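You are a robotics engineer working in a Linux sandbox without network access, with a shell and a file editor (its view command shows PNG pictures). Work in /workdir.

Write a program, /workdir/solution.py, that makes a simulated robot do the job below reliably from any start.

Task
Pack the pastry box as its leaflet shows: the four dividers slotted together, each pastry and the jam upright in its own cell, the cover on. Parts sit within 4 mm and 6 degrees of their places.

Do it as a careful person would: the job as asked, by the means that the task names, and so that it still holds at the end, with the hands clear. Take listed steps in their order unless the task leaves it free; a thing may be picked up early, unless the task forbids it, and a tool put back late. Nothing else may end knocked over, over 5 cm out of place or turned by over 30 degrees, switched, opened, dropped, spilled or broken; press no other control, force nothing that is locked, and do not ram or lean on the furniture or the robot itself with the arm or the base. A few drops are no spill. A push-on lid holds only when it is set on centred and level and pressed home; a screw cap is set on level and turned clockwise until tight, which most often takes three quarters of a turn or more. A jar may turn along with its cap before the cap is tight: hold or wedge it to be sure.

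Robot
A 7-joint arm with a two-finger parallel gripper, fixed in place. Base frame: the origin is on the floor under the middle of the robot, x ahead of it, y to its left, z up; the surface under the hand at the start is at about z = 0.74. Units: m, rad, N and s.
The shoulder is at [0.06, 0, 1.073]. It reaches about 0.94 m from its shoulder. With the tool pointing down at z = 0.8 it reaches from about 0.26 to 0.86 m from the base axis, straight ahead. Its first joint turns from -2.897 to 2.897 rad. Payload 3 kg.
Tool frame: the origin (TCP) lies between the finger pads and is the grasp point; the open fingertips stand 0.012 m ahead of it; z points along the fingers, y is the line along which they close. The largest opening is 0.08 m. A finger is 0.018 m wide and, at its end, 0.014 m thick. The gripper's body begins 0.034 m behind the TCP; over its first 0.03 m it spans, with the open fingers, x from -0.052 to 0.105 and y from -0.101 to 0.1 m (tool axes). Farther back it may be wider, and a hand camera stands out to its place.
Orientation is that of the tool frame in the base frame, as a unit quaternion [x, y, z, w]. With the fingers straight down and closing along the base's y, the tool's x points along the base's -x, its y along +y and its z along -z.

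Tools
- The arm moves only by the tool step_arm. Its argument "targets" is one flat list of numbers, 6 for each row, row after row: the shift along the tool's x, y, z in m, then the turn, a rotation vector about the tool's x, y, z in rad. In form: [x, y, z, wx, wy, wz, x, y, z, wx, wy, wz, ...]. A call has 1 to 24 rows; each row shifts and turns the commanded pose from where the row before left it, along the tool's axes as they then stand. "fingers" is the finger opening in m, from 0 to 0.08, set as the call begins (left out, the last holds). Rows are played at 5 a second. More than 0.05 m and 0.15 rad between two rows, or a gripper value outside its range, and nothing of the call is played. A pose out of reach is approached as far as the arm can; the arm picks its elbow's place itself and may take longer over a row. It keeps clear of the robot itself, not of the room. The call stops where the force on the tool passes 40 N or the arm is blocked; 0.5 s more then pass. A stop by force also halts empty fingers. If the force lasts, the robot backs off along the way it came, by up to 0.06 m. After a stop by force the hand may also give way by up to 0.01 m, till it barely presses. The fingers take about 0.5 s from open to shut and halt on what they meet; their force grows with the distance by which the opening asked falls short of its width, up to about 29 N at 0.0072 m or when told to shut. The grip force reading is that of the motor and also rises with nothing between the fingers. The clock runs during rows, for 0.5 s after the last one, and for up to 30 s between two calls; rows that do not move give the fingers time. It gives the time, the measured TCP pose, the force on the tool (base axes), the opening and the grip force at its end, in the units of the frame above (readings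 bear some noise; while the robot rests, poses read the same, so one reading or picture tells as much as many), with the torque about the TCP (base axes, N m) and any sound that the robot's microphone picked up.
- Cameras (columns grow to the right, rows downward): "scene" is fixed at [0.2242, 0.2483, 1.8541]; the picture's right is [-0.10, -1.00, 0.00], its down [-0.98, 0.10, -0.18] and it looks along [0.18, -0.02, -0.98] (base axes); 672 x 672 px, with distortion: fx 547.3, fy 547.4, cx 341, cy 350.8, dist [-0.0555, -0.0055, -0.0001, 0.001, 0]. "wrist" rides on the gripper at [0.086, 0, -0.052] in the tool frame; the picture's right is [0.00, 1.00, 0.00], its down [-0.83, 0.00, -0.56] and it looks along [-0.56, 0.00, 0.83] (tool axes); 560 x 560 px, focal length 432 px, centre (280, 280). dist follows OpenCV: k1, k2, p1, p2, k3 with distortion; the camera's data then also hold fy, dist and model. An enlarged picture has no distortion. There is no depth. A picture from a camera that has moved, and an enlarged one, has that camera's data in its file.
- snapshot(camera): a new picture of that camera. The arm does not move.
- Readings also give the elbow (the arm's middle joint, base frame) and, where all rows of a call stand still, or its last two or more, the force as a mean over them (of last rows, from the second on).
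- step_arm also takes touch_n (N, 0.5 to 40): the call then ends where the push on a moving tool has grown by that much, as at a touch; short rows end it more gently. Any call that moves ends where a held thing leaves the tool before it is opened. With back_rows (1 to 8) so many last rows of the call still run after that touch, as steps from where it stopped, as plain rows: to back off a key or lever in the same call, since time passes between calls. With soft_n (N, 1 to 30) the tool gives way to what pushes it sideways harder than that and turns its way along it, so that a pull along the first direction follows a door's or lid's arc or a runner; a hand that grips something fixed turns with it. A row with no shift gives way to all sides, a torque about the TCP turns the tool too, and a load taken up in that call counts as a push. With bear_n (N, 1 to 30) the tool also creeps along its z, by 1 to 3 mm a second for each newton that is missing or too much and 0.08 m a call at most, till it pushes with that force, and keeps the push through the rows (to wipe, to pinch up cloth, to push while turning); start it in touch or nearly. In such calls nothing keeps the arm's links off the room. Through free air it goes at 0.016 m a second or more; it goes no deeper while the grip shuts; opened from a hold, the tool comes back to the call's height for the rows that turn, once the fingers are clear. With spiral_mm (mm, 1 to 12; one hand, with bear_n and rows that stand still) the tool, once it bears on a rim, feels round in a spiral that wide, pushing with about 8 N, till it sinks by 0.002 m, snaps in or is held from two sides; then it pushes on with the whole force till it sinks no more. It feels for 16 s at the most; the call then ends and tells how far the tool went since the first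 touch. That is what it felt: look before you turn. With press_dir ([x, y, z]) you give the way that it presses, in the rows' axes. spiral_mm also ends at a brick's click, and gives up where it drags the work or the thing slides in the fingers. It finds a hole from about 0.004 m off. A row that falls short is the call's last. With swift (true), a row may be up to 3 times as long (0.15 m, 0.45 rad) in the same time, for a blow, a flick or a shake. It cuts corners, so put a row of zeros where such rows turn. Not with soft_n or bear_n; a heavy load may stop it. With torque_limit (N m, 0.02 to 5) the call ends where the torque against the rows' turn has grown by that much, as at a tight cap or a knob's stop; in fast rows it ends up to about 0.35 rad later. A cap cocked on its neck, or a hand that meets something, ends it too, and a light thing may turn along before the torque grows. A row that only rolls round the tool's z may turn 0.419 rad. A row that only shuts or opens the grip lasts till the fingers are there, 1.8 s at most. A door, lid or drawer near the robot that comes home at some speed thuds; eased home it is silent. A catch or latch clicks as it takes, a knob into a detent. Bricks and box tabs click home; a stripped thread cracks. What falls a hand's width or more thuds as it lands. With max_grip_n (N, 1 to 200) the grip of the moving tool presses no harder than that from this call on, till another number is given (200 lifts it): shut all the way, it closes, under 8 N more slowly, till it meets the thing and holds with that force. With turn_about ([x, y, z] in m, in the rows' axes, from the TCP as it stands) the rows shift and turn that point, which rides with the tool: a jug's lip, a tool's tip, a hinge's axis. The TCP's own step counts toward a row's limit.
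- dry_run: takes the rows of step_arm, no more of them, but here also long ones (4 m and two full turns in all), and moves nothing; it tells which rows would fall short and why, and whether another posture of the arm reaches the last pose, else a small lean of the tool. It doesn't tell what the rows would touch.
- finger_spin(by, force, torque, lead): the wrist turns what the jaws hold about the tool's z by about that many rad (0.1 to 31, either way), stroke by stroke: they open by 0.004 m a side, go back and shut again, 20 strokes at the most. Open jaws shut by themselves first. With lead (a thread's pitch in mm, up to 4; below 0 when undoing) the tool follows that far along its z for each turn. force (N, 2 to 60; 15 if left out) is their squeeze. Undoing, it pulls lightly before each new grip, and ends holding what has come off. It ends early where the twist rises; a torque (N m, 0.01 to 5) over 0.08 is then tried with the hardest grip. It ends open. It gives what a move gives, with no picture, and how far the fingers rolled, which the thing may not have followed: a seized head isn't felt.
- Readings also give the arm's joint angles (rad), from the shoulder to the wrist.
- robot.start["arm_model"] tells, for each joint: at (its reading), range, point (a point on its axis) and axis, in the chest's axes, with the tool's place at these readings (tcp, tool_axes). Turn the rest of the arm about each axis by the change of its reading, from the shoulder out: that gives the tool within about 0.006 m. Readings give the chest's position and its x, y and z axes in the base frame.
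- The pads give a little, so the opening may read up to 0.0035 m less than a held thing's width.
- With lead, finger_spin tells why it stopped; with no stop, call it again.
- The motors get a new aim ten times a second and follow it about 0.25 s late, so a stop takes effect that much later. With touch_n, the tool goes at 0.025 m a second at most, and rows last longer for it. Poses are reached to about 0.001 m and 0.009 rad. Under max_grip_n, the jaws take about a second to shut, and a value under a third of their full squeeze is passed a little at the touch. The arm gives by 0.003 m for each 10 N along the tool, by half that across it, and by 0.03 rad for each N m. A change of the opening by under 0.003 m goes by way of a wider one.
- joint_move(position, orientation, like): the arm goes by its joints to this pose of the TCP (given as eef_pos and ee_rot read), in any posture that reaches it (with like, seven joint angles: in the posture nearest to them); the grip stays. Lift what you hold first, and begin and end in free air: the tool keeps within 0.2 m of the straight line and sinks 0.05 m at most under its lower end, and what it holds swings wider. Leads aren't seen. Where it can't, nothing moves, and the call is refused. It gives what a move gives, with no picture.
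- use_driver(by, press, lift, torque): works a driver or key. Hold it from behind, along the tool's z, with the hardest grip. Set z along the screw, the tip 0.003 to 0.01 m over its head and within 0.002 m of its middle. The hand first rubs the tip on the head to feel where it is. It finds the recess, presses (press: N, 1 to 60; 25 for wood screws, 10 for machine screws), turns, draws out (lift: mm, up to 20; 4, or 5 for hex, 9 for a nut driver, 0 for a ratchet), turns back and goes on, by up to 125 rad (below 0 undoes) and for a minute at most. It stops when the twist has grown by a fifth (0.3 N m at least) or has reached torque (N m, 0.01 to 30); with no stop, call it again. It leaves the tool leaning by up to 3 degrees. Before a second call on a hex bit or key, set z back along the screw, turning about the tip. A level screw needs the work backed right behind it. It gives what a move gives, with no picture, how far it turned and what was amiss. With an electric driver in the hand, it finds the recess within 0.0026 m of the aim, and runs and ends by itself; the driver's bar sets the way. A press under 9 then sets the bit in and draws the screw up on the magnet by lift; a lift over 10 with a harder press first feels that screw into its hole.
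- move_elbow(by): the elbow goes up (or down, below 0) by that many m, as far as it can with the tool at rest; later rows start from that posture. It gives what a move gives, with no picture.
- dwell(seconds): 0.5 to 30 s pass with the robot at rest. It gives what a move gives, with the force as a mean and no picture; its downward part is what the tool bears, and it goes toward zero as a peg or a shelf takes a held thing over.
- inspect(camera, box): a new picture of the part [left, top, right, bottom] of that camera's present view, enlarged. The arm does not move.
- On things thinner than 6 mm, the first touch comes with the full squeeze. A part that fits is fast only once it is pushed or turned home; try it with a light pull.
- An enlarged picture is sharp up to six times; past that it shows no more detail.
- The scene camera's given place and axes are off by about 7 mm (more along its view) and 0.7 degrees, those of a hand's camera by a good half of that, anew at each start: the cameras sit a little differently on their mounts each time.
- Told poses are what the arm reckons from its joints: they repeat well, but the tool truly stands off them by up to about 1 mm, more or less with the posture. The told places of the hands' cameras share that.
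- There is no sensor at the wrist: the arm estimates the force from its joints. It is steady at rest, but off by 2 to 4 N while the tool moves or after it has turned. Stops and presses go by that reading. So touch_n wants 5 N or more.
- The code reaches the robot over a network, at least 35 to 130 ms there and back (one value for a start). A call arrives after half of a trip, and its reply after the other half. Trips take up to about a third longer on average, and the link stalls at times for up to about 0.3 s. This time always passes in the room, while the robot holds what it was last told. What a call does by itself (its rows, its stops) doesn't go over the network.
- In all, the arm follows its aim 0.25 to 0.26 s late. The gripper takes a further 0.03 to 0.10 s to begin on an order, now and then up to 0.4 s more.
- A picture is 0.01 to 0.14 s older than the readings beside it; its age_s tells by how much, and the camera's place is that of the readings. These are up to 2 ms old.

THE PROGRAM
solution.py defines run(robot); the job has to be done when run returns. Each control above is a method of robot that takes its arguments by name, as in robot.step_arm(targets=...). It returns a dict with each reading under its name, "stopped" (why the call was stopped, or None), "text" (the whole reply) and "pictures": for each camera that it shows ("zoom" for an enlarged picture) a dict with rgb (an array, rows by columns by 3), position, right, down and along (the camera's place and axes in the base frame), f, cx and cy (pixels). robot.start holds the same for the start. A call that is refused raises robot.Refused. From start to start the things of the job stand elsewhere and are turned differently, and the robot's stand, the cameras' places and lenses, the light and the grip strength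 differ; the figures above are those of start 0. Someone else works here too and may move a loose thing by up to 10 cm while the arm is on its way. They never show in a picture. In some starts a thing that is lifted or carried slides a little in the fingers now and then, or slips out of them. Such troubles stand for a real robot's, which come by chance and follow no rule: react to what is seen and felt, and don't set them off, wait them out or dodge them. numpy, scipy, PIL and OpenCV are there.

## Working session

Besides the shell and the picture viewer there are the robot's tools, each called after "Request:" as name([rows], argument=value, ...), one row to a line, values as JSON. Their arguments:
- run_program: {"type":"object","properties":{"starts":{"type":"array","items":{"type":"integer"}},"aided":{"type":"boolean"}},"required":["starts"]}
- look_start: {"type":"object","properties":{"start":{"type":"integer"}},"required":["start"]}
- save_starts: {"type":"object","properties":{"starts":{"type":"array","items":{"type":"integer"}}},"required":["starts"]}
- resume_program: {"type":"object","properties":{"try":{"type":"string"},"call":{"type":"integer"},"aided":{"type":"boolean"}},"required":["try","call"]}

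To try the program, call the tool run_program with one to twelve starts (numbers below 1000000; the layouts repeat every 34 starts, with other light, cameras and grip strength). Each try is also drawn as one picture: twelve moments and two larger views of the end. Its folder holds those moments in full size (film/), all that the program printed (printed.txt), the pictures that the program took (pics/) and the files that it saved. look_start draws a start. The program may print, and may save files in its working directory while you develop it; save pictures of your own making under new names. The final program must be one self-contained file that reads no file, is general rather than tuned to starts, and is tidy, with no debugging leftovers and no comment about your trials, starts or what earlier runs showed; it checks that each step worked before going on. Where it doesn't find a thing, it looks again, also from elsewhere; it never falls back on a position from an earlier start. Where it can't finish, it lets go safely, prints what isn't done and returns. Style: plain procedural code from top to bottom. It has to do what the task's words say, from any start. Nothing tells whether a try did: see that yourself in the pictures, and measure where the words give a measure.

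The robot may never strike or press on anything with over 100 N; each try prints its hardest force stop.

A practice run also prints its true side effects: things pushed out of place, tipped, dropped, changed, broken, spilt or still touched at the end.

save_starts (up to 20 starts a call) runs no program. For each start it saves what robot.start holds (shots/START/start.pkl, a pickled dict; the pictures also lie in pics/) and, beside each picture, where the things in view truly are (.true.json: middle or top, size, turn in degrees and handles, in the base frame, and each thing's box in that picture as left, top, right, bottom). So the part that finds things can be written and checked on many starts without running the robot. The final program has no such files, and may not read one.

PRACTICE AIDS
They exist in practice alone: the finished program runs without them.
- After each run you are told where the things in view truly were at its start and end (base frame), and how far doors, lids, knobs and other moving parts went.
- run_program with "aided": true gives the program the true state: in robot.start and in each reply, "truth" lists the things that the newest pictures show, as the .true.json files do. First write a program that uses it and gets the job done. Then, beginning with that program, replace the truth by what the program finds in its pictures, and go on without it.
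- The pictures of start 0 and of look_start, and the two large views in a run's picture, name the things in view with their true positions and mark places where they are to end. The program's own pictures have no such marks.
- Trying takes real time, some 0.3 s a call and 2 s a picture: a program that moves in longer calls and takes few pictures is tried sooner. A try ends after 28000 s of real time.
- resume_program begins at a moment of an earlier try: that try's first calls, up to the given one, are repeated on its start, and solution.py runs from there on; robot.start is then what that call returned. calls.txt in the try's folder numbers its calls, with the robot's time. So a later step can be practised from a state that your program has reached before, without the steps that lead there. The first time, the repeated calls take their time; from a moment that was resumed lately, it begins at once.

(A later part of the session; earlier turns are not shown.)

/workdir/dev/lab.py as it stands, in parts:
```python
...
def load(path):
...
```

```bash
cd /workdir; cat src/p4_search.py src/p5_room.py
```

```text
# ---------------------------------------------------------------- searching pictures for things

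GRID = 2.5 * MM


def open_pixels(job, view, hiders):
    """The part of a picture that neither the fingers nor these things cover."""
    mask = np.ones(view.maps.shape[:2], np.uint8)
    solids = [(view.tool, grown(finger_blocks(view.gap), job.doubt))]
    for frame, blocks in solids + [(thing.pose, MODELS[thing.kind].blocks) for thing in hiders]:
        for points in corners(frame, blocks).reshape(-1, 8, 3):
            if apply(inverse(eye(job, view)), points)[:, 2].min() > 5 * MM:
                cv2.fillConvexPoly(mask, cv2.convexHull(project(job, view, points).astype(np.int32)), 0)
    return cv2.erode(mask, np.ones((7, 7)), borderValue=0)


def new_chart(job, views, middle, reach, hiders=()):
    """A square of the counter, to be drawn from above at any height out of these views."""
    count = int(2 * reach / GRID)
    return SimpleNamespace(views=views, masks=[open_pixels(job, view, hiders) for view in views],
                           origin=np.array(middle[:2]) - count / 2 * GRID, count=count, layers={}, answers={})


def layer(job, chart, height):
    """Colours and their slopes on a level plane, each spot from the view that sees it most steeply."""
    if height not in chart.layers:
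        steps = np.arange(chart.count) * GRID
        spots = np.dstack([*np.meshgrid(chart.origin[0] + steps, chart.origin[1] + steps),
                           np.full((chart.count,) * 2, job.table + height * MM)]).astype(np.float32)
        drawn, best = np.zeros((chart.count, chart.count, 9), np.float32), np.full(spots.shape[:2], np.inf)
        for view, mask in zip(chart.views, chart.masks):
            camera = eye(job, view)[:3, 3]
            pixels = np.clip(project(job, view, spots), -9, 2000).astype(np.float32)
            smooth = cv2.GaussianBlur(view.maps, (0, 0), 0.3 * GRID * view.f / (camera[2] - job.table))
            colours = cv2.remap(smooth, pixels, None, cv2.INTER_LINEAR)
            colours -= np.float32([view.usual[0], job.neutral, 0])
            far = np.hypot(spots[..., 0] - camera[0], spots[..., 1] - camera[1]) + 0.3 * camera[2]
            use = (cv2.remap(mask, pixels, None, cv2.INTER_NEAREST) > 0) & (far < best)
            slopes = [cv2.Sobel(colours, cv2.CV_32F, *way, scale=0.25) for way in ((1, 0), (0, 1))]
            np.copyto(drawn, np.dstack([colours, *slopes]), where=use[..., None])
            best[use] = far[use]
        chart.layers[height] = np.ascontiguousarray(drawn.transpose(2, 0, 1)), np.isfinite(best)
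    return chart.layers[height]


def has_colour(colour, light, redness):
    """From 0 to 1, given brightness and redness over what is usual in the picture."""
    return np.clip((-redness / 0.3 - 0.5, (redness - 0.08) / 0.15, light / 0.3 - 0.3)[colour], 0, 1)


def answer(job, chart, height, style, heading):
    """How well each spot shows an edge of this contrast and heading, or with no heading this colour."""
    key = height, style, heading
    if key not in chart.answers:
        drawn, known = layer(job, chart, height)
        if heading is None:
            worth = has_colour(style, drawn[0], drawn[1])
        else:
            c, s = np.float32(level(heading * np.pi / 12)[:2])
            across, along = c * drawn[3:6] + s * drawn[6:], c * drawn[6:] - s * drawn[3:6]
            weights = CONTRASTS[style]
            strength = (np.tensordot(weights[:3], across, 1) + np.tensordot(weights[3:], np.abs(across), 1)
                        - 1.5 * np.tensordot(np.abs(weights[:3]) + weights[3:], np.abs(along), 1))
            worth = cv2.blur(cv2.dilate(np.clip(strength / 0.2, 0, 1), np.ones((3, 3))), (2, 2))
        chart.answers[key] = np.pad(np.uint8(100 * np.where(known, worth, 0.25)), 100, constant_values=25)
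    return chart.answers[key]


def marks_of(job, kind, rest):
    """What a thing lying so shows from above: rows of (x, y, height, style, heading, weight)."""
    above = SimpleNamespace(tool=pose(Z, turn(np.pi * X)) @ inverse(job.mount), f=1000, centre=np.zeros(2))
    rows = visible_edges(job, new_thing(kind, rest), above)
    rows = rows[np.abs(rows[:, 5]) < 0.6]
    rows = rows[np.linspace(0, len(rows) - 1, min(len(rows), 90)).astype(int)]
    normal = np.cross(rows[:, 3:6], Z)
    normal *= np.where(np.sum(normal * rows[:, 6:9], axis=1, keepdims=True) < 0, -1, 1)
    patches = MODELS[kind].patches
    return np.vstack([np.c_[rows[:, :3], rows[:, 9], bearing(normal.T), np.full(len(rows), 1 / len(rows))],
                      np.c_[apply(rest, patches[:, :3]), patches[:, 3], np.full(len(patches), np.nan), patches[:, 4]]])


def sweep(job, chart, kind, rest, most):
    """The likeliest poses of such a thing on the chart, best first."""
    shape, marks = MODELS[kind], marks_of(job, kind, rest)
    period = shape.period if abs(rest[2, 2]) > 0.99 else 2 * np.pi
    coarse = 6 if shape.size < 0.15 else 12
    heights = [int(h) for h in np.rint(marks[:, 2] / MM / coarse) * coarse]
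    best, facing = np.full((chart.count,) * 2, -np.inf, np.float32), np.zeros((chart.count,) * 2)
    for angle in np.linspace(0, period, max(1, int(period * shape.size / (5 * MM))), endpoint=False):
        cells = np.clip(np.rint(marks[:, :2] @ turn(angle * Z)[:2, :2].T / GRID), -100, 100).astype(int) + 100
        score = np.zeros_like(best)
        for weight in np.unique(marks[:, 5]):
            total = np.zeros(best.shape, np.uint16)
            for i in np.nonzero(marks[:, 5] == weight)[0]:
                heading = None if np.isnan(marks[i, 4]) else round((marks[i, 4] + angle) * 12 / np.pi) % 24
                x, y = cells[i]
                total += answer(job, chart, heights[i], int(marks[i, 3]), heading)[y:y + chart.count, x:x + chart.count]
            score += total * np.float32(weight / 100)
        facing[score > best] = angle
        best = np.maximum(best, score)
    found = []
    ys, xs = np.nonzero(best == ndimage.maximum_filter(best, 9))
    for i in np.argsort(-best[ys, xs]):
        place = np.r_[chart.origin + GRID * np.array([xs[i], ys[i]]), job.table]
        thing = new_thing(kind, pose(place, turn(facing[ys[i], xs[i]] * Z)) @ rest)
        thing.score = best[ys[i], xs[i]] / np.maximum(marks[:, 5], 0).sum()
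        if all(spread(thing.pose, other.pose) > 12 * MM for other in found):
            found.append(thing)
        if len(found) == most:
            break
    return found


def missing(job, kind):
    return COUNTS[kind] - sum(thing.kind == kind for thing in job.things)


def known(job, kind):
    return next((thing for thing in job.things if thing.kind == kind), None)


def forget(job, thing):
    job.things = [other for other in job.things if other is not thing]


def ground(job, place):
    """The height of what a thing at this place stands on."""
    for kind, half, height in (("box", (93, 78), 3), ("pan", (115, 128), 1.3), ("rack", (68, 62), 2)):
        holder = known(job, kind)
        if holder and np.all(np.abs(apply(inverse(holder.pose), place)[:2]) < np.array(half) * MM):
            return job.table + height * MM
    return job.table


def settle(job, thing):
    """Sets a part's height by what it stands on."""
    if thing.kind in DIVIDERS + PASTRIES:
        rest = max(MODELS[thing.kind].rests, key=lambda rest: rest[2, :3] @ thing.pose[2, :3])
        thing.pose = shifted(thing.pose, (ground(job, thing.pose[:3, 3]) + rest[2, 3] - thing.pose[2, 3]) * Z)
    return thing


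def judge(job, thing, views, reach):
    """Fits a thing, and lowers its match by what else speaks against it."""
    fit(job, thing, views, reach)
    if thing.kind in PASTRIES:
        thing.match *= likeness(job, thing, views)
    return thing


def guesses_at(job, views, place, kinds, fallen):
    """Pastries of these kinds, turned every way, fitted to what lies at this place."""
    guesses = []
    for kind in kinds:
        shape = MODELS[kind]
        for rest in shape.rests[1:] if fallen else shape.rests[:1]:
            period = shape.period if abs(rest[2, 2]) > 0.99 else 2 * np.pi
            for angle in np.arange(0, period + 0.01 * (period == 0), np.pi / 4):
                guess = settle(job, new_thing(kind, pose(place, turn(angle * Z)) @ rest))
                if likeness(job, guess, views) > 0.45:
                    guesses.append(judge(job, guess, views, 9 * MM))
    return guesses


def admit(job, guesses, least):
    """Adds the best of these guesses to the known things, as far as such things are missing."""
    for guess in guesses:
        guess.match -= 0.06 * sum(kind == guess.kind and spread(where, guess.pose) < 0.015
                                  for kind, where in job.mistakes)
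    for guess in sorted(guesses, key=lambda guess: -guess.match):
        if (guess.match > least and guess.seen > 0.25 and missing(job, guess.kind)
                and room_of(job, guess.pose, MODELS[guess.kind].blocks) > -6 * MM
                and not any(guess.kind in DIVIDERS and other.kind in DIVIDERS and alongside(guess, other)
                            for other in job.things)):
            job.things.append(guess)


def alongside(a, b):
    """Whether two dividers would be much the same piece."""
    local = inverse(a.pose) @ b.pose
    return abs(local[0, 0]) > 0.9 and abs(local[0, 3]) < 0.12 and np.hypot(*local[1:3, 3]) < 9 * MM


def discover(job, views, middle, reach, kinds=COUNTS, fallen=False):
    """Searches the views for the things of these kinds that are missing."""
    wanted = [kind for kind in kinds if missing(job, kind)]
    chart = new_chart(job, views, middle, reach)
    for kind in (kind for kind in wanted if kind not in DIVIDERS + PASTRIES):
        guesses = [guess for guess in sweep(job, chart, kind, MODELS[kind].rests[0], 4) if guess.score > 0.5]
        admit(job, [fit(job, fit(job, guess, views, 20 * MM), views, 6 * MM) for guess in guesses], 0.6)
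        if kind == "cover" and known(job, kind):
            read_heading(job, known(job, kind), views)
    chart = new_chart(job, views, middle, reach, [t for t in job.things if t.kind in ("leaflet", "cover")])
    guesses = [fit(job, settle(job, guess), views, 9 * MM) for kind in wanted if kind in DIVIDERS
               for rest in MODELS[kind].rests[:3 if fallen else 1] for guess in sweep(job, chart, kind, rest, 12)]
    admit(job, guesses, 0.68)
    pastries = [kind for kind in wanted if kind in PASTRIES]
    places, guesses = [thing.pose for thing in job.things if thing.kind in PASTRIES], []
    for kind in ("brioche", "jam", "chocolate roll") if pastries else ():
        for spot in sweep(job, chart, kind, MODELS[kind].rests[0], 14):
            if spot.score > 0.6 and all(spread(spot.pose, place) > 12 * MM for place in places):
                places.append(spot.pose)
                guesses += guesses_at(job, views, spot.pose[:3, 3], pastries, False)
                guesses += guesses_at(job, views, spot.pose[:3, 3], pastries, True) if fallen else []
    admit(job, guesses, 0.62)
# ---------------------------------------------------------------- room for the hand, and reach

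SHOULDER = np.array([0.06, 0, 1.073])
HAND = np.array([(0, 0, -66, 33, 106, 36), (-26, 0, -68, 31, 34, 38),
                 (66, 0, -68, 43, 36, 38), (0, 0, -180, 62, 62, 80)]) * MM
SPINS = (-1.9, 3.45)


def downward(heading):
    """The tool's axes with the fingers down and the camera looking toward this heading."""
    return np.c_[-level(heading), level(heading + np.pi / 2), -Z]


def separation(a, blocks_a, b, blocks_b):
    """A lower bound on the distance between two sets of blocks; below zero they overlap."""
    own, other = a[:3, :3].T, b[:3, :3].T
    axes = unit(np.vstack([own, other, np.cross(own[:, None], other).reshape(9, 3) + 1e-9])).T
    between = (apply(a, blocks_a[:, :3]) @ axes)[:, None] - apply(b, blocks_b[:, :3]) @ axes
    extent = (blocks_a[:, 3:] @ np.abs(own @ axes))[:, None] + blocks_b[:, 3:] @ np.abs(other @ axes)
    return (np.abs(between) - extent).max(2).min()


def room_of(job, frame, blocks, without=()):
    """How far these blocks stay from the known things."""
    room = 0.1
    for thing in job.things:
        shape = MODELS[thing.kind]
        if spread(frame, thing.pose) < 1.5 * shape.size + 0.25 and not any(thing is t for t in without):
            room = min(room, separation(frame, blocks, thing.pose, shape.blocks))
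    return room


def room_for_hand(job, tool, gap, without=()):
    blocks = np.vstack([HAND, finger_blocks(gap)])
    return min(corners(tool, blocks)[:, 2].min() - job.table, room_of(job, tool, blocks, without))


def posture(tool):
    """A tool pose as bearing, radius and height about the shoulder, spin of the wrist, and lean."""
    arm = tool[:3, 3] - SHOULDER
    lean = swing(-Z, tool[:3, 2])
    heading = bearing(-(lean.T @ tool[:3, 0]))
    spin = wrap(heading - bearing(arm) - np.mean(SPINS)) + np.mean(SPINS)
    return np.r_[bearing(arm), np.hypot(*arm[:2]), tool[2, 3], spin, turn(-bearing(arm) * Z) @ turn_of(lean)]


def tool_at(stance):
    side, radius, height, spin = stance[:4]
    return pose(SHOULDER * (1, 1, 0) + radius * level(side) + height * Z,
                turn(turn(side * Z) @ stance[4:]) @ downward(side + spin))


def strain(tool):
    """Zero well within the arm's reach, one at its limit, more beyond it."""
    ahead = tool[:3, 2]
    wrist = tool[:3, 3] - 0.207 * ahead - SHOULDER
    inward = -unit(wrist * (1, 1, 0))
    inward = unit(inward - (inward @ ahead) * ahead)
    wrist = wrist + 0.088 * inward
    span = np.linalg.norm(wrist)
    elbow = np.arccos(np.clip((0.393 ** 2 + span ** 2 - 0.327 ** 2) / (2 * 0.393 * span), -1, 1))
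    forearm = turn(elbow * unit(np.cross(Z, wrist))) @ unit(wrist)
    bend = np.arctan2(-forearm @ inward, forearm @ ahead)
    spin = np.arctan2(np.cross(tool[:3, 0], inward) @ ahead, tool[:3, 0] @ inward)
    spin = abs(wrap(spin - np.mean(SPINS))) - np.ptp(SPINS) / 2
    return max(0, 1 + (span - 0.712) / 0.03, 1 + (0.27 - span) / 0.03, 1 + spin / 0.2, 1 - bend / 0.3)
```

```bash
cd /workdir; cat src/p6_plans.py; cat dev/lab.py
```

```text
# ---------------------------------------------------------------- choosing grips

# For each kind: directions across which it can be held (degrees), its width there, the height
# that the fingertips come down to, and how much worse that hold is than the best.
ALL_ROUND = range(0, 180, 15)
HOLDS = {"long divider": [([90], 3, -5, 0), ([90], 3, -1, 0.6)],
         "short divider": [([90], 3, -5, 0), ([90], 3, -1, 0.6)],
         "cover": [([90], 5, 55, 0), ([90], 5, 62, 0.5)],
         "croissant": [([90], 37, 15.5, 0), ([90], 37, 10, 0), ([70, 110], 40, 10, 2)],
         "chocolate roll": [([0], 47, 20, 0), ([0], 47, 13, 0), ([90], 38, 17, 0), ([90], 38, 10, 0),
                            ([70, 110], 46, 10, 2)],
         "swirl": [(ALL_ROUND, 41, 21, 0), (ALL_ROUND, 41, 13, 0), (ALL_ROUND, 41, 6, 0.2)],
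         "brioche": [(ALL_ROUND, 18, 27.3, 0), (ALL_ROUND, 41, 10, 0.3), (ALL_ROUND, 41, 5, 0.3)],
         "jam": [(ALL_ROUND, 40, 22, 0), (ALL_ROUND, 40, 32, 0.5), (ALL_ROUND, 40, 12, 0.3)]}
PITCHES = (0, 12, -12, 24, -24, 34, -32, 42, 48)
MOST_DROP = 8 * MM


@functools.cache
def grips_of(kind):
    """The ways to hold a thing, best first: each is the tool's pose in the thing's frame."""
    shape, grips = MODELS[kind], []
    slides = [0]
    if kind in DIVIDERS:
        slides = [0, 10, -10] + [s * u for u in range(22, int(shape.size / MM) - 8, 10) for s in (-1, 1)]
    rolls = [0, 7, -7, 14, -14, 21, -21, 27, -27] if shape.period and kind != "cover" else [0]
    for directions, width, tips, worse in HOLDS[kind]:
        for across, flip, slide, pitch, roll in itertools.product(directions, (-90, 90), slides, PITCHES, rolls):
            axes = downward(np.radians(across + flip)) @ turn(np.radians(roll) * X) @ turn(np.radians(pitch) * Y)
            touch = np.array([slide, 0, tips + 5]) * MM
            grips.append(SimpleNamespace(
                pose=pose(touch - 7 * MM * axes[:, 2], axes), width=width * MM, touch=touch,
                true=kind in DIVIDERS or (roll == 0 and worse < 2),
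                cost=worse + abs(slide) / 70 + abs(pitch) / (40 if pitch > 0 else 25) + abs(roll) / 12))
    return sorted(grips, key=lambda grip: grip.cost)


def tightness(room):
    """What it costs to work with so little room."""
    return np.inf if room < 0.7 * MM else max(0, 1 - room / (5 * MM)) ** 2 * 2


def taking(job, thing, grip, without=()):
    """How to come at the thing for this grip, or None."""
    tool = thing.pose @ grip.pose
    cost = strain(tool)
    if cost > 1:
        return None
    without, best = (thing, *without), None
    for play, narrow in ((16 * MM, 0), (11 * MM, 0.3), (7 * MM, 0.8)):
        gap = grip.width + play * (0.7 if thing.kind in DIVIDERS else 1)
        room = room_for_hand(job, tool, gap, without)
        if room < 0.7 * MM:
            continue
        above, back = (min(room_for_hand(job, shifted(tool, d * way), gap, without)
                           for d in (0.012, 0.025, 0.045, 0.07)) for way in (Z, -tool[:3, 2]))
        total = cost + narrow + tightness(min(room, above))
        if best is None or total < best.cost:
            best = SimpleNamespace(gap=gap, way=-tool[:3, 2] if back > min(room, above) - MM else Z, cost=total)
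        if room > 5 * MM:
            break
    return best if best and best.cost < np.inf else None


def like_poses(kind, goal, grip):
    """The poses at the goal that look alike."""
    if not MODELS[kind].period:
        turns = np.arange(4) * np.pi / 2 - bearing(grip.pose[:3, 1])
    else:
        turns = np.arange(0, 6.28, MODELS[kind].period)
    return [goal @ pose(axes=turn(angle * Z)) for angle in turns]


def laying(job, thing, grip, goal, without=()):
    """Where the tool lets go of the thing so that it ends at the goal, or None."""
    gap, without, best = grip.width + 8 * MM, (thing, *without), None
    for end in like_poses(thing.kind, goal, grip):
        tool = end @ grip.pose
        cost = strain(tool)
        if cost > 1:
            continue
        drop, most = 0, MOST_DROP if thing.kind in PASTRIES else 0
        while drop <= most and (room := room_for_hand(job, shifted(tool, drop * Z), gap, without)) < 0.9 * MM:
            drop += MM - room
        if drop > most:
            continue
        above = min(room_for_hand(job, shifted(tool, (drop + d) * Z), gap, without) for d in (0.008, 0.025, 0.05))
        cost += drop / (5 * MM) + tightness(above if most else min(above, room))
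        if cost < (best.cost if best else np.inf):
            best = SimpleNamespace(end=end, tool=shifted(tool, drop * Z), gap=gap, drop=drop, cost=cost)
    return best


def best_plan(job, things, goal, any_grip=False, without=()):
    """The best way to bring one of the things to the goal in a single move, or None."""
    best = None
    for thing in things:
        for grip in grips_of(thing.kind):
            if best and grip.cost > best.cost:
                break
            if not (grip.true or any_grip):
                continue
            take = taking(job, thing, grip, without)
            if take is None or (best and grip.cost + take.cost > best.cost):
                continue
            lay = laying(job, thing, grip, goal, without)
            if lay and (best is None or grip.cost + take.cost + lay.cost < best.cost):
                best = SimpleNamespace(thing=thing, grip=grip, take=take, lay=lay,
                                       cost=grip.cost + take.cost + lay.cost)
    return best


def places_in_box():
    """What goes where in the box's frame, in the leaflet's order."""
    places = [("long divider", pose((0, s * CELL[1] / 2, FLOOR + 10 * MM))) for s in (1, -1)]
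    places += [("short divider", pose((s * CELL[0] / 2, 0, FLOOR + 10 * MM), turn(np.pi / 2 * Z))) for s in (-1, 1)]
    for row, kinds in enumerate(ROWS):
        places += [(kind, pose(CELL * (column - 1, 1 - row, 0) + FLOOR * Z)) for column, kind in enumerate(kinds)]
    return places + [("cover", pose(2 * MM * Z))]
import glob, pickle, sys, time, os
for _f in sorted(glob.glob('/workdir/src/p*.py')): exec(compile(open(_f).read(),_f,'exec'))
np.set_printoptions(precision=4,suppress=True,linewidth=200)
NAMES={'pastry box':'box','box cover':'cover','pastry pan':'pan','leaflet':'leaflet','long divider':'long divider','short divider':'short divider','mini chocolate roll':'chocolate roll','mini cinnamon swirl':'swirl','mini croissant':'croissant','mini brioche':'brioche','mini jam pot':'jam'}
def true_things(truth):
    out=[]
    for t in truth:
        k=NAMES.get(t['name'])
        if not k: continue
        c=np.array(t['centre']); R=turn(np.radians(t['yaw'])*Z)
        if k in DIVIDERS:
            P=pose(c,R@turn(np.pi/2*X) if 45<t['tilt']<135 else R)
        elif k=='leaflet': P=pose([c[0],c[1],.74]-R[:,1]*.0965,R)@MODELS[k].rests[0]
        else: P=pose([c[0],c[1],t['foot_top_z'][0]],R)
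        out.append(new_thing(k,P))
    S=sorted([t for t in out if t.kind=='short divider'],key=lambda t:np.hypot(t.pose[0,3]-.06,t.pose[1,3]))
    if len(S)==2 and abs(spread(S[0].pose,S[1].pose)-.03)<.003 and S[0].pose[2,3]<.7525:
        y=unit(S[1].pose[:3,3]-S[0].pose[:3,3]); a=bearing(S[0].pose[:3,0]); y2=level(a+np.pi/2)
        if y2@y<0: y2=-y2
        c=(S[0].pose[:3,3]+S[1].pose[:3,3])/2-.03*y2; c[2]=.74
        out.append(new_thing('rack',pose(c,np.c_[np.cross(y2,Z),y2,Z])))
    return out
def load(path):
    L=pickle.load(open(path,'rb')); V=[]; T=[]
    for l in L:
        for t in l['truth'] or []:
            if not any(t['name']==u['name'] and np.linalg.norm(np.array(t['centre'])-u['centre'])<.003 for u in T): T.append(t)
        if l['tag']=='scene' or l['pic']['position'][2]>1.35: continue
        v=new_view(l['pic'],l['pose'][0],l['gap']); v.tag=l['tag']; v.rgb=l['pic']['rgb']; V.append(v)
    job=SimpleNamespace(mount=MOUNT.copy(),things=[],doubt=.004,table=.74,mistakes=[],neutral=np.median([v.usual[1] for v in V if v.tag=='survey'] or [.17]))
    return job,V,true_things(T)
def calibrated(path):
    job,V,T=load(path); box=[t for t in T if t.kind=='box'][0]; b=new_thing('box',box.pose.copy())
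    job.q=calibrate(job,b,[v for v in V if v.tag in('cal','survey')]); job.doubt=.001; job.table=b.pose[2,3]; job.box=b
    return job,V,T
def draw(job,view,things,scale=1,crop=None,size=None,base=None):
    im=(view.rgb if base is None else base)[:,:,::-1].copy(); o=np.zeros(2)
    if crop is not None:
        c=project(job,view,crop[0][None])[0]; r=crop[1]*view.f/np.linalg.norm(crop[0]-eye(job,view)[:3,3]); scale=size/(2*r); o=c-r
        im=cv2.warpAffine(im,np.array([[scale,0,-o[0]*scale],[0,scale,-o[1]*scale]]),(size,size),flags=cv2.INTER_CUBIC)
    elif scale!=1: im=cv2.warpAffine(im,np.array([[scale,0,0],[0,scale,0.]]),(int(560*scale),)*2,flags=cv2.INTER_LINEAR)
    for t in things:
        rows=visible_edges(job,t,view); ok=in_sight(job,view,rows[:,:3],t)
        for p in (project(job,view,rows[ok,:3])-o)*scale: cv2.circle(im,tuple(np.int32(p*8)),8,(255,255,0),-1,cv2.LINE_AA,3)
    return im
def sheet(path,ims,cols):
    ims=list(ims)
    while len(ims)%cols: ims.append(np.zeros_like(ims[0]))
    cv2.imwrite(path,np.vstack([np.hstack(ims[i:i+cols]) for i in range(0,len(ims),cols)]))
def label(im,s):
    cv2.putText(im,s,(3,13),0,0.45,(255,255,255),1,cv2.LINE_AA); return im
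def err(t,u):
    per=MODELS[t.kind].period
    return np.round(np.r_[(t.pose[:3,3]-u.pose[:3,3])*1000,np.degrees(wrap(bearing(t.pose[:3,0])-bearing(u.pose[:3,0]),per)) if per else 0],1)
```

```bash
cd /workdir; cat dev/explib.py dev/e6.py dev/t13.py dev/t7.py dev/truth.py; ls runs
```

```text
import numpy as np, pickle, time
from scipy.spatial.transform import Rotation as Rot
np.set_printoptions(precision=4,suppress=True,linewidth=200)
def down(yaw):
    c,s=np.cos(yaw),np.sin(yaw)
    return np.array([[-c,-s,0],[-s,c,0],[0,0,-1.]])
def ry(a): return Rot.from_rotvec([0,a,0]).as_matrix()
def rx(a): return Rot.from_rotvec([a,0,0]).as_matrix()
class X:
    def __init__(s,robot):
        s.robot=robot; s.r=robot.start; s.log=[]; s.sync(); s.truth=robot.start.get('truth')
    def sync(s):
        s.p=np.array(s.r['eef_pos']); s.R=Rot.from_quat(s.r['ee_rot']).as_matrix()
    def meas(s):
        return np.array(s.r['eef_pos']), Rot.from_quat(s.r['ee_rot']).as_matrix()
    def go(s,p,R=None,step=0.045,settle=1,say=None,sync=False,**k):
        if sync: s.sync()
        p=np.array(p,float); R=s.R if R is None else R
        p0,R0=s.p,s.R
        rv=Rot.from_matrix(R0.T@R).as_rotvec()
        n=int(max(np.linalg.norm(p-p0)/step,np.linalg.norm(rv)/0.14,0)+1)
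        rows=[]
        for i in range(n):
            Ri=R0@Rot.from_rotvec(rv*i/n).as_matrix()
            rows.append(list(Ri.T@(p-p0)/n)+list(rv/n))
        rows+=[[0]*6]*settle
        for a in range(0,len(rows),24):
            s.r=s.robot.step_arm(targets=[float(x) for row in rows[a:a+24] for x in row],**k)
            if s.r['stopped']: break
        s.p,s.R=p,R
        mp,mR=s.meas()
        if s.r['stopped']:
            if 'measured one' in s.r['stopped']: s.sync()
            else:
                d=(p-p0)/np.linalg.norm(p-p0); s.p=p0+d*((mp-p0)@d)
        extra=[l for l in s.r['text'].split('\n') if l.split(':')[0] not in ('t','eef_pos','ee_rot','wrist_force','moment','finger_gap','finger_force','joint angles','elbow','chest position','chest axes',"joints allow a turn about the tool's z of")]
        print(say or 'go','t',s.r['t'],'at',mp,'err mm',np.round((mp-p)*1000,1),'mrad',np.round(Rot.from_matrix(mR@R.T).as_rotvec()*1000),'F',s.r['wrist_force'],'gap',s.r['finger_gap'],s.r['finger_force'],(s.r['stopped'] or '')[:60],*[e[:70] for e in extra if not e.startswith(('stop','mean'))])
        return s.r
    def grip(s,w,n=3,**k):
        s.r=s.robot.step_arm(targets=[0.]*6*n,fingers=w,**k)
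        print('grip',w,'t',s.r['t'],s.r['eef_pos'],'F',s.r['wrist_force'],'gap',s.r['finger_gap'],s.r['finger_force'],s.r['stopped'] or '')
    def snap(s,tag,cam='wrist',box=None):
        r=s.robot.snapshot(camera=cam) if box is None else s.robot.inspect(camera=cam,box=[int(b) for b in box])
        pic=list(r['pictures'].values())[0]
        s.truth=r.get('truth')
        s.log.append(dict(tag=tag,pic=pic,pose=s.meas(),truth=s.truth,gap=s.r['finger_gap'],joints=s.r['joint angles']))
        return pic
    def look(s,target,yaw,dist,pitch=0.0,tag='',roll=0):
        R=down(yaw)@rx(roll)@ry(pitch)
        cam=np.array(target)-R@np.array([-0.5616,0,0.8274])*dist
        s.go(cam-R@np.array([0.086,0,-0.052]),R,settle=3)
        return s.snap(tag)
    def scene_zoom(s,tag,p,half=56):
        c=s.robot.start['pictures']['scene']; d=np.array(p)-c['position']
        u=c['cx']+c['f']*(d@c['right'])/(d@c['along']); v=c['cy']+c['f']*(d@c['down'])/(d@c['along'])
        return s.snap(tag,'scene',[u-half,v-half,u+half,v+half])
    def save(s): pickle.dump(s.log,open('log.pkl','wb'))
def wrap(a,per=2*np.pi): return (a+per/2)%per-per/2
def run(robot):
    import io,contextlib
    x=X(robot)
    with contextlib.redirect_stdout(io.StringIO()):
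        T=robot.start['truth']
        get=lambda n:[t for t in T if n in t['name']]
        c=np.array(get('pastry box')[0]['centre']); S=np.array([.06,0,0])
        az=np.arctan2(c[1],c[0]-.06)
        x.go([x.p[0],x.p[1],1.12])
        def survey(a,r,tag):
            R=down(a)@ry(0.45); cam=S+[r*np.cos(a),r*np.sin(a),1.24]
            x.go(cam-R@np.array([0.086,0,-0.052]),R,settle=3); pic=x.snap(tag)
            return pic
        def zoom(pic,t,tag):
            d=np.array(t['centre'])-pic['position']; z=d@pic['along']
            u=280+432*(d@pic['right'])/z; v=280+432*(d@pic['down'])/z
            if 50<u<510 and 50<v<510 and not (v>400 and abs(u-280)>130):
                x.snap(tag,box=[u-47,v-47,u+47,v+47]); return True
        todo=get('mini')
        for da in (0.6,0,-0.6):
            pic=survey(az+da,0.5,'survey')
            if da<=0: todo=[t for t in todo if not zoom(pic,t,'zoom '+t['name'])]
        x.snap('scene','scene')
        for yaw,pitch,d in ((-1.2,0,.3),(0,.5,.26),(0,-.1,.3),(1.5,.3,.32),(3,.45,.26),(3,0,.3)):
            x.look(c,az+yaw,d,pitch,'cal')
        D=get('divider'); m=np.mean([t['centre'] for t in D],0); a=np.radians(get('short')[0]['yaw'])+np.pi/2
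        for yaw,pitch,d in ((np.pi/2,0,.33),(0,.2,.36),(-np.pi/2,0,.33)):
            x.look(m,a+yaw,d,pitch,'rack')
        m=np.array(get('cover')[0]['centre']); a=np.arctan2(m[1],m[0]-.06)
        x.look(m,a,.34,.3,'cover')
    x.save()
    print('done',len(x.log),len(todo))
exec(open('dev/lab.py').read())
np.set_printoptions(legacy='1.25')
for p in sys.argv[1:]:
    job,V,T=calibrated('runs/009_start%s/log.pkl'%p); S=[v for v in V if v.tag=='survey']
    mid=SHOULDER+.5*unit((job.box.pose[:3,3]-SHOULDER)*(1,1,0)); t0=time.time()
    discover(job,S,mid,.62,[k for k in COUNTS if k not in DIVIDERS]); t1=time.time()
    discover(job,[v for v in V if v.tag=='rack'][1:],known(job,'rack').pose[:3,3],.22,DIVIDERS)
    out=[]
    for t in job.things:
        u=min([u for u in T if u.kind==t.kind] or [t],key=lambda u:spread(u.pose,t.pose)); e=err(t,u)
        if t.kind=='cover': e[3]=np.degrees(wrap(bearing(t.pose[:3,0])-bearing(u.pose[:3,0])))
        out.append('%s %.2f %.0f,%.0f'%(t.kind[:4],t.match,np.hypot(*e[:2]),e[3]))
    print(p,job.q,'%.0fs %.0fs'%(t1-t0,time.time()-t1),' | '.join(out),'MISSING',[k for k in COUNTS if missing(job,k)])
exec(open('dev/lab.py').read()); exec(open('dev/truth.py').read())
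def desc(p):
    g=p.grip; st=posture(p.thing.pose@g.pose)
    return '%s r%.2f c%.1f u%d tip%d lean%d gap%d drop%.1f'%(p.thing.kind[:5],np.hypot(p.thing.pose[0,3]-.06,p.thing.pose[1,3]),p.cost,g.touch[0]/MM,g.touch[2]/MM-5,np.degrees(np.linalg.norm(st[4:])),p.take.gap/MM,p.lay.drop/MM)
for i in map(int,sys.argv[1:]):
    T=true_things([t for t in things(i) if not(t['name']=='leaflet' and t['centre'][0]<0.3 and t['centre'][1]>.9)])
    job=SimpleNamespace(things=T,table=.74); box=[t for t in T if t.kind=='box'][0]; done=[]; out=[]; t0=time.time()
    for kind,goal in places_in_box():
        C=[t for t in T if t.kind==kind and not any(t is d for d in done)]
        if not C: continue
        p=best_plan(job,C,box.pose@goal)
        if p is None:
            g=[(g.cost+k.cost,g,k,t) for t in C for g in grips_of(kind) for k in [taking(job,t,g)] if k]
            if g:
                c,g,k,t=min(g,key=lambda a:a[0]); out.append('PARK '+desc(SimpleNamespace(thing=t,grip=g,take=k,cost=c,lay=SimpleNamespace(drop=0))))
            else: t=C[0]; out.append('NONE %s r%.3f'%(kind,np.hypot(t.pose[0,3]-.06,t.pose[1,3])))
            t.pose=box.pose@goal
        else:
            t=p.thing; 
            if p.cost>2.6: out.append(desc(p))
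            t.pose=p.lay.end
        done.append(t)
    print(i,'%.0fs'%(time.time()-t0),' | '.join(out),flush=True)
import json, pickle, numpy as np
def things(i):
    out=[]
    for cam in ('scene','wrist'):
        for th in json.load(open(f'/workdir/shots/{i}/pics/000_{cam}.true.json'))['things']:
            if not any(o['name']==th['name'] and o['centre']==th['centre'] for o in out): out.append(th)
    return out
002_start1
004_start0
005_start2
006_start9
007_start9
008_start2
009_start12
009_start14
009_start23
009_start24
009_start25
009_start26
```

View /workdir/start0/pics/000_scene.png

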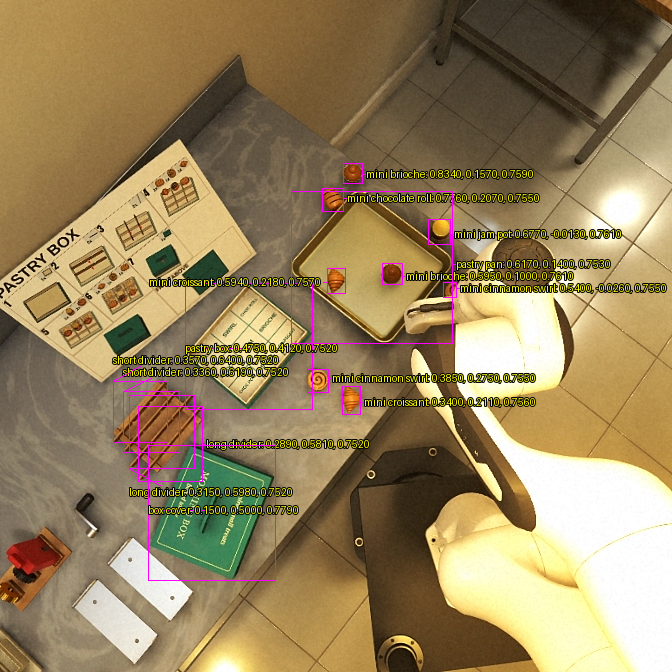

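```bash
cd /workdir; cat dev/mont.py; python dev/mont.py view/m.png 4 448 $(for i in 1 3 4 7 11 15 17 18 23 24 25 30; do echo shots/$i/pics/000_scene.png; done); python - <<'E'
import pickle,numpy as np
for i in range(34):
    s=pickle.load(open(f'/workdir/shots/{i}/start.pkl','rb')); c=s['pictures']['scene']
    p=np.array(c['position']);a=np.array(c['along']); q=p+a*(0.74-p[2])/a[2]
    print(i,np.round(s['eef_pos'],2),np.round(s['ee_rot'],2),np.round(p,2),'aim az %.0f r %.2f'%(np.degrees(np.arctan2(q[1],q[0]-.06)),np.hypot(q[0]-.06,q[1])))
E
```

```text
import sys, cv2, numpy as np
# usage: mont.py out cols size files...
out, cols, size = sys.argv[1], int(sys.argv[2]), int(sys.argv[3])
ims=[]
for f in sys.argv[4:]:
    im=cv2.imread(f)
    s=size/max(im.shape[:2])
    im=cv2.resize(im,None,fx=s,fy=s,interpolation=cv2.INTER_AREA if s<1 else cv2.INTER_CUBIC)
    c=np.zeros((size,size,3),np.uint8); c[:im.shape[0],:im.shape[1]]=im[:size,:size]
    cv2.putText(c,'/'.join(f.split('/')[-3:]).replace('pics/','').replace('.png',''),(4,14),0,0.45,(255,255,0),1)
    ims.append(c)
while len(ims)%cols: ims.append(np.zeros_like(ims[0]))
cv2.imwrite(out,np.vstack([np.hstack(ims[i:i+cols]) for i in range(0,len(ims),cols)]))
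0 [0.42 0.03 1.02] [0. 1. 0. 0.] [0.22 0.25 1.85] aim az 32 r 0.43
1 [0.4  0.26 1.05] [-0.  1.  0.  0.] [0.17 0.02 2.15] aim az 45 r 0.53
2 [0.11 0.45 0.98] [0. 1. 0. 0.] [ 0.59 -0.41  1.41] aim az 47 r 0.59
3 [0.13 0.38 1.01] [0. 1. 0. 0.] [0.14 0.26 1.8 ] aim az 41 r 0.48
4 [0.27 0.4  1.01] [0. 1. 0. 0.] [ 0.21 -0.02  2.1 ] aim az 64 r 0.52
5 [0.4  0.39 0.99] [-0.  1.  0.  0.] [-0.01  0.29  2.16] aim az 56 r 0.57
6 [0.41 0.19 1.02] [0. 1. 0. 0.] [0.07 0.51 1.78] aim az 55 r 0.60
7 [0.41 0.18 1.02] [0. 1. 0. 0.] [0.3  0.07 1.77] aim az 44 r 0.52
8 [0.5  0.04 0.99] [0. 1. 0. 0.] [ 0.49 -0.01  1.81] aim az 33 r 0.53
9 [0.21 0.35 1.06] [0. 1. 0. 0.] [ 0.39 -0.12  1.77] aim az 43 r 0.50
10 [0.04 0.39 1.01] [ 0.  1. -0.  0.] [0.18 0.22 1.86] aim az 57 r 0.49
11 [0.31 0.34 0.99] [0. 1. 0. 0.] [0.11 0.13 2.14] aim az 67 r 0.59
12 [0.48 0.07 1.06] [0. 1. 0. 0.] [0.16 0.42 1.78] aim az 39 r 0.54
13 [0.26 0.42 1.07] [0. 1. 0. 0.] [ 0.34 -0.04  1.84] aim az 40 r 0.59
14 [0.22 0.41 0.98] [0. 1. 0. 0.] [0.22 0.03 2.18] aim az 49 r 0.42
15 [0.55 0.07 0.98] [0. 1. 0. 0.] [0.26 0.26 1.84] aim az 46 r 0.53
16 [0.09 0.38 1.03] [0. 1. 0. 0.] [0.06 0.48 1.76] aim az 41 r 0.45
17 [ 0.54 -0.03  0.99] [0. 1. 0. 0.] [0.35 0.22 1.85] aim az 39 r 0.61
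18 [0.51 0.23 1.01] [0. 1. 0. 0.] [0.35 0.16 1.81] aim az 21 r 0.56
19 [0.45 0.22 1.06] [0. 1. 0. 0.] [0.36 0.28 1.77] aim az 29 r 0.62
20 [0.24 0.32 1.01] [ 0.  1.  0. -0.] [0.09 0.33 1.84] aim az 55 r 0.43
21 [0.42 0.05 0.99] [-0.  1. -0.  0.] [0.39 0.1  1.82] aim az 34 r 0.46
22 [0.45 0.21 0.99] [0. 1. 0. 0.] [-0.01  0.44  1.78] aim az 47 r 0.56
23 [ 0.38 -0.01  1.08] [ 0.  1. -0. -0.] [0.38 0.01 1.82] aim az 42 r 0.55
24 [0.17 0.4  1.01] [ 0.  1. -0. -0.] [0.55 0.05 1.79] aim az 31 r 0.54
25 [ 0.53 -0.08  1.04] [0. 1. 0. 0.] [0.3  0.18 1.81] aim az 38 r 0.64
26 [0.47 0.13 1.01] [0. 1. 0. 0.] [0.26 0.36 1.83] aim az 55 r 0.58
27 [ 0.42 -0.01  0.98] [ 0.  1.  0. -0.] [0.17 0.41 1.79] aim az 47 r 0.49
28 [0.38 0.3  1.01] [0. 1. 0. 0.] [0.36 0.2  1.82] aim az 47 r 0.55
29 [0.18 0.5  1.01] [-0.  1. -0. -0.] [0.24 0.08 1.88] aim az 37 r 0.45
30 [0.45 0.32 1.01] [0. 1. 0. 0.] [ 0.38 -0.59  1.93] aim az 27 r 0.54
31 [0.37 0.16 1.05] [-0.  1.  0.  0.] [ 0.41 -0.09  2.1 ] aim az 48 r 0.48
32 [0.38 0.3  1.  ] [0. 1. 0. 0.] [0.32 0.15 1.82] aim az 21 r 0.61
33 [0.14 0.43 1.02] [0. 1. 0. 0.] [0.26 0.   1.83] aim az 36 r 0.44
```

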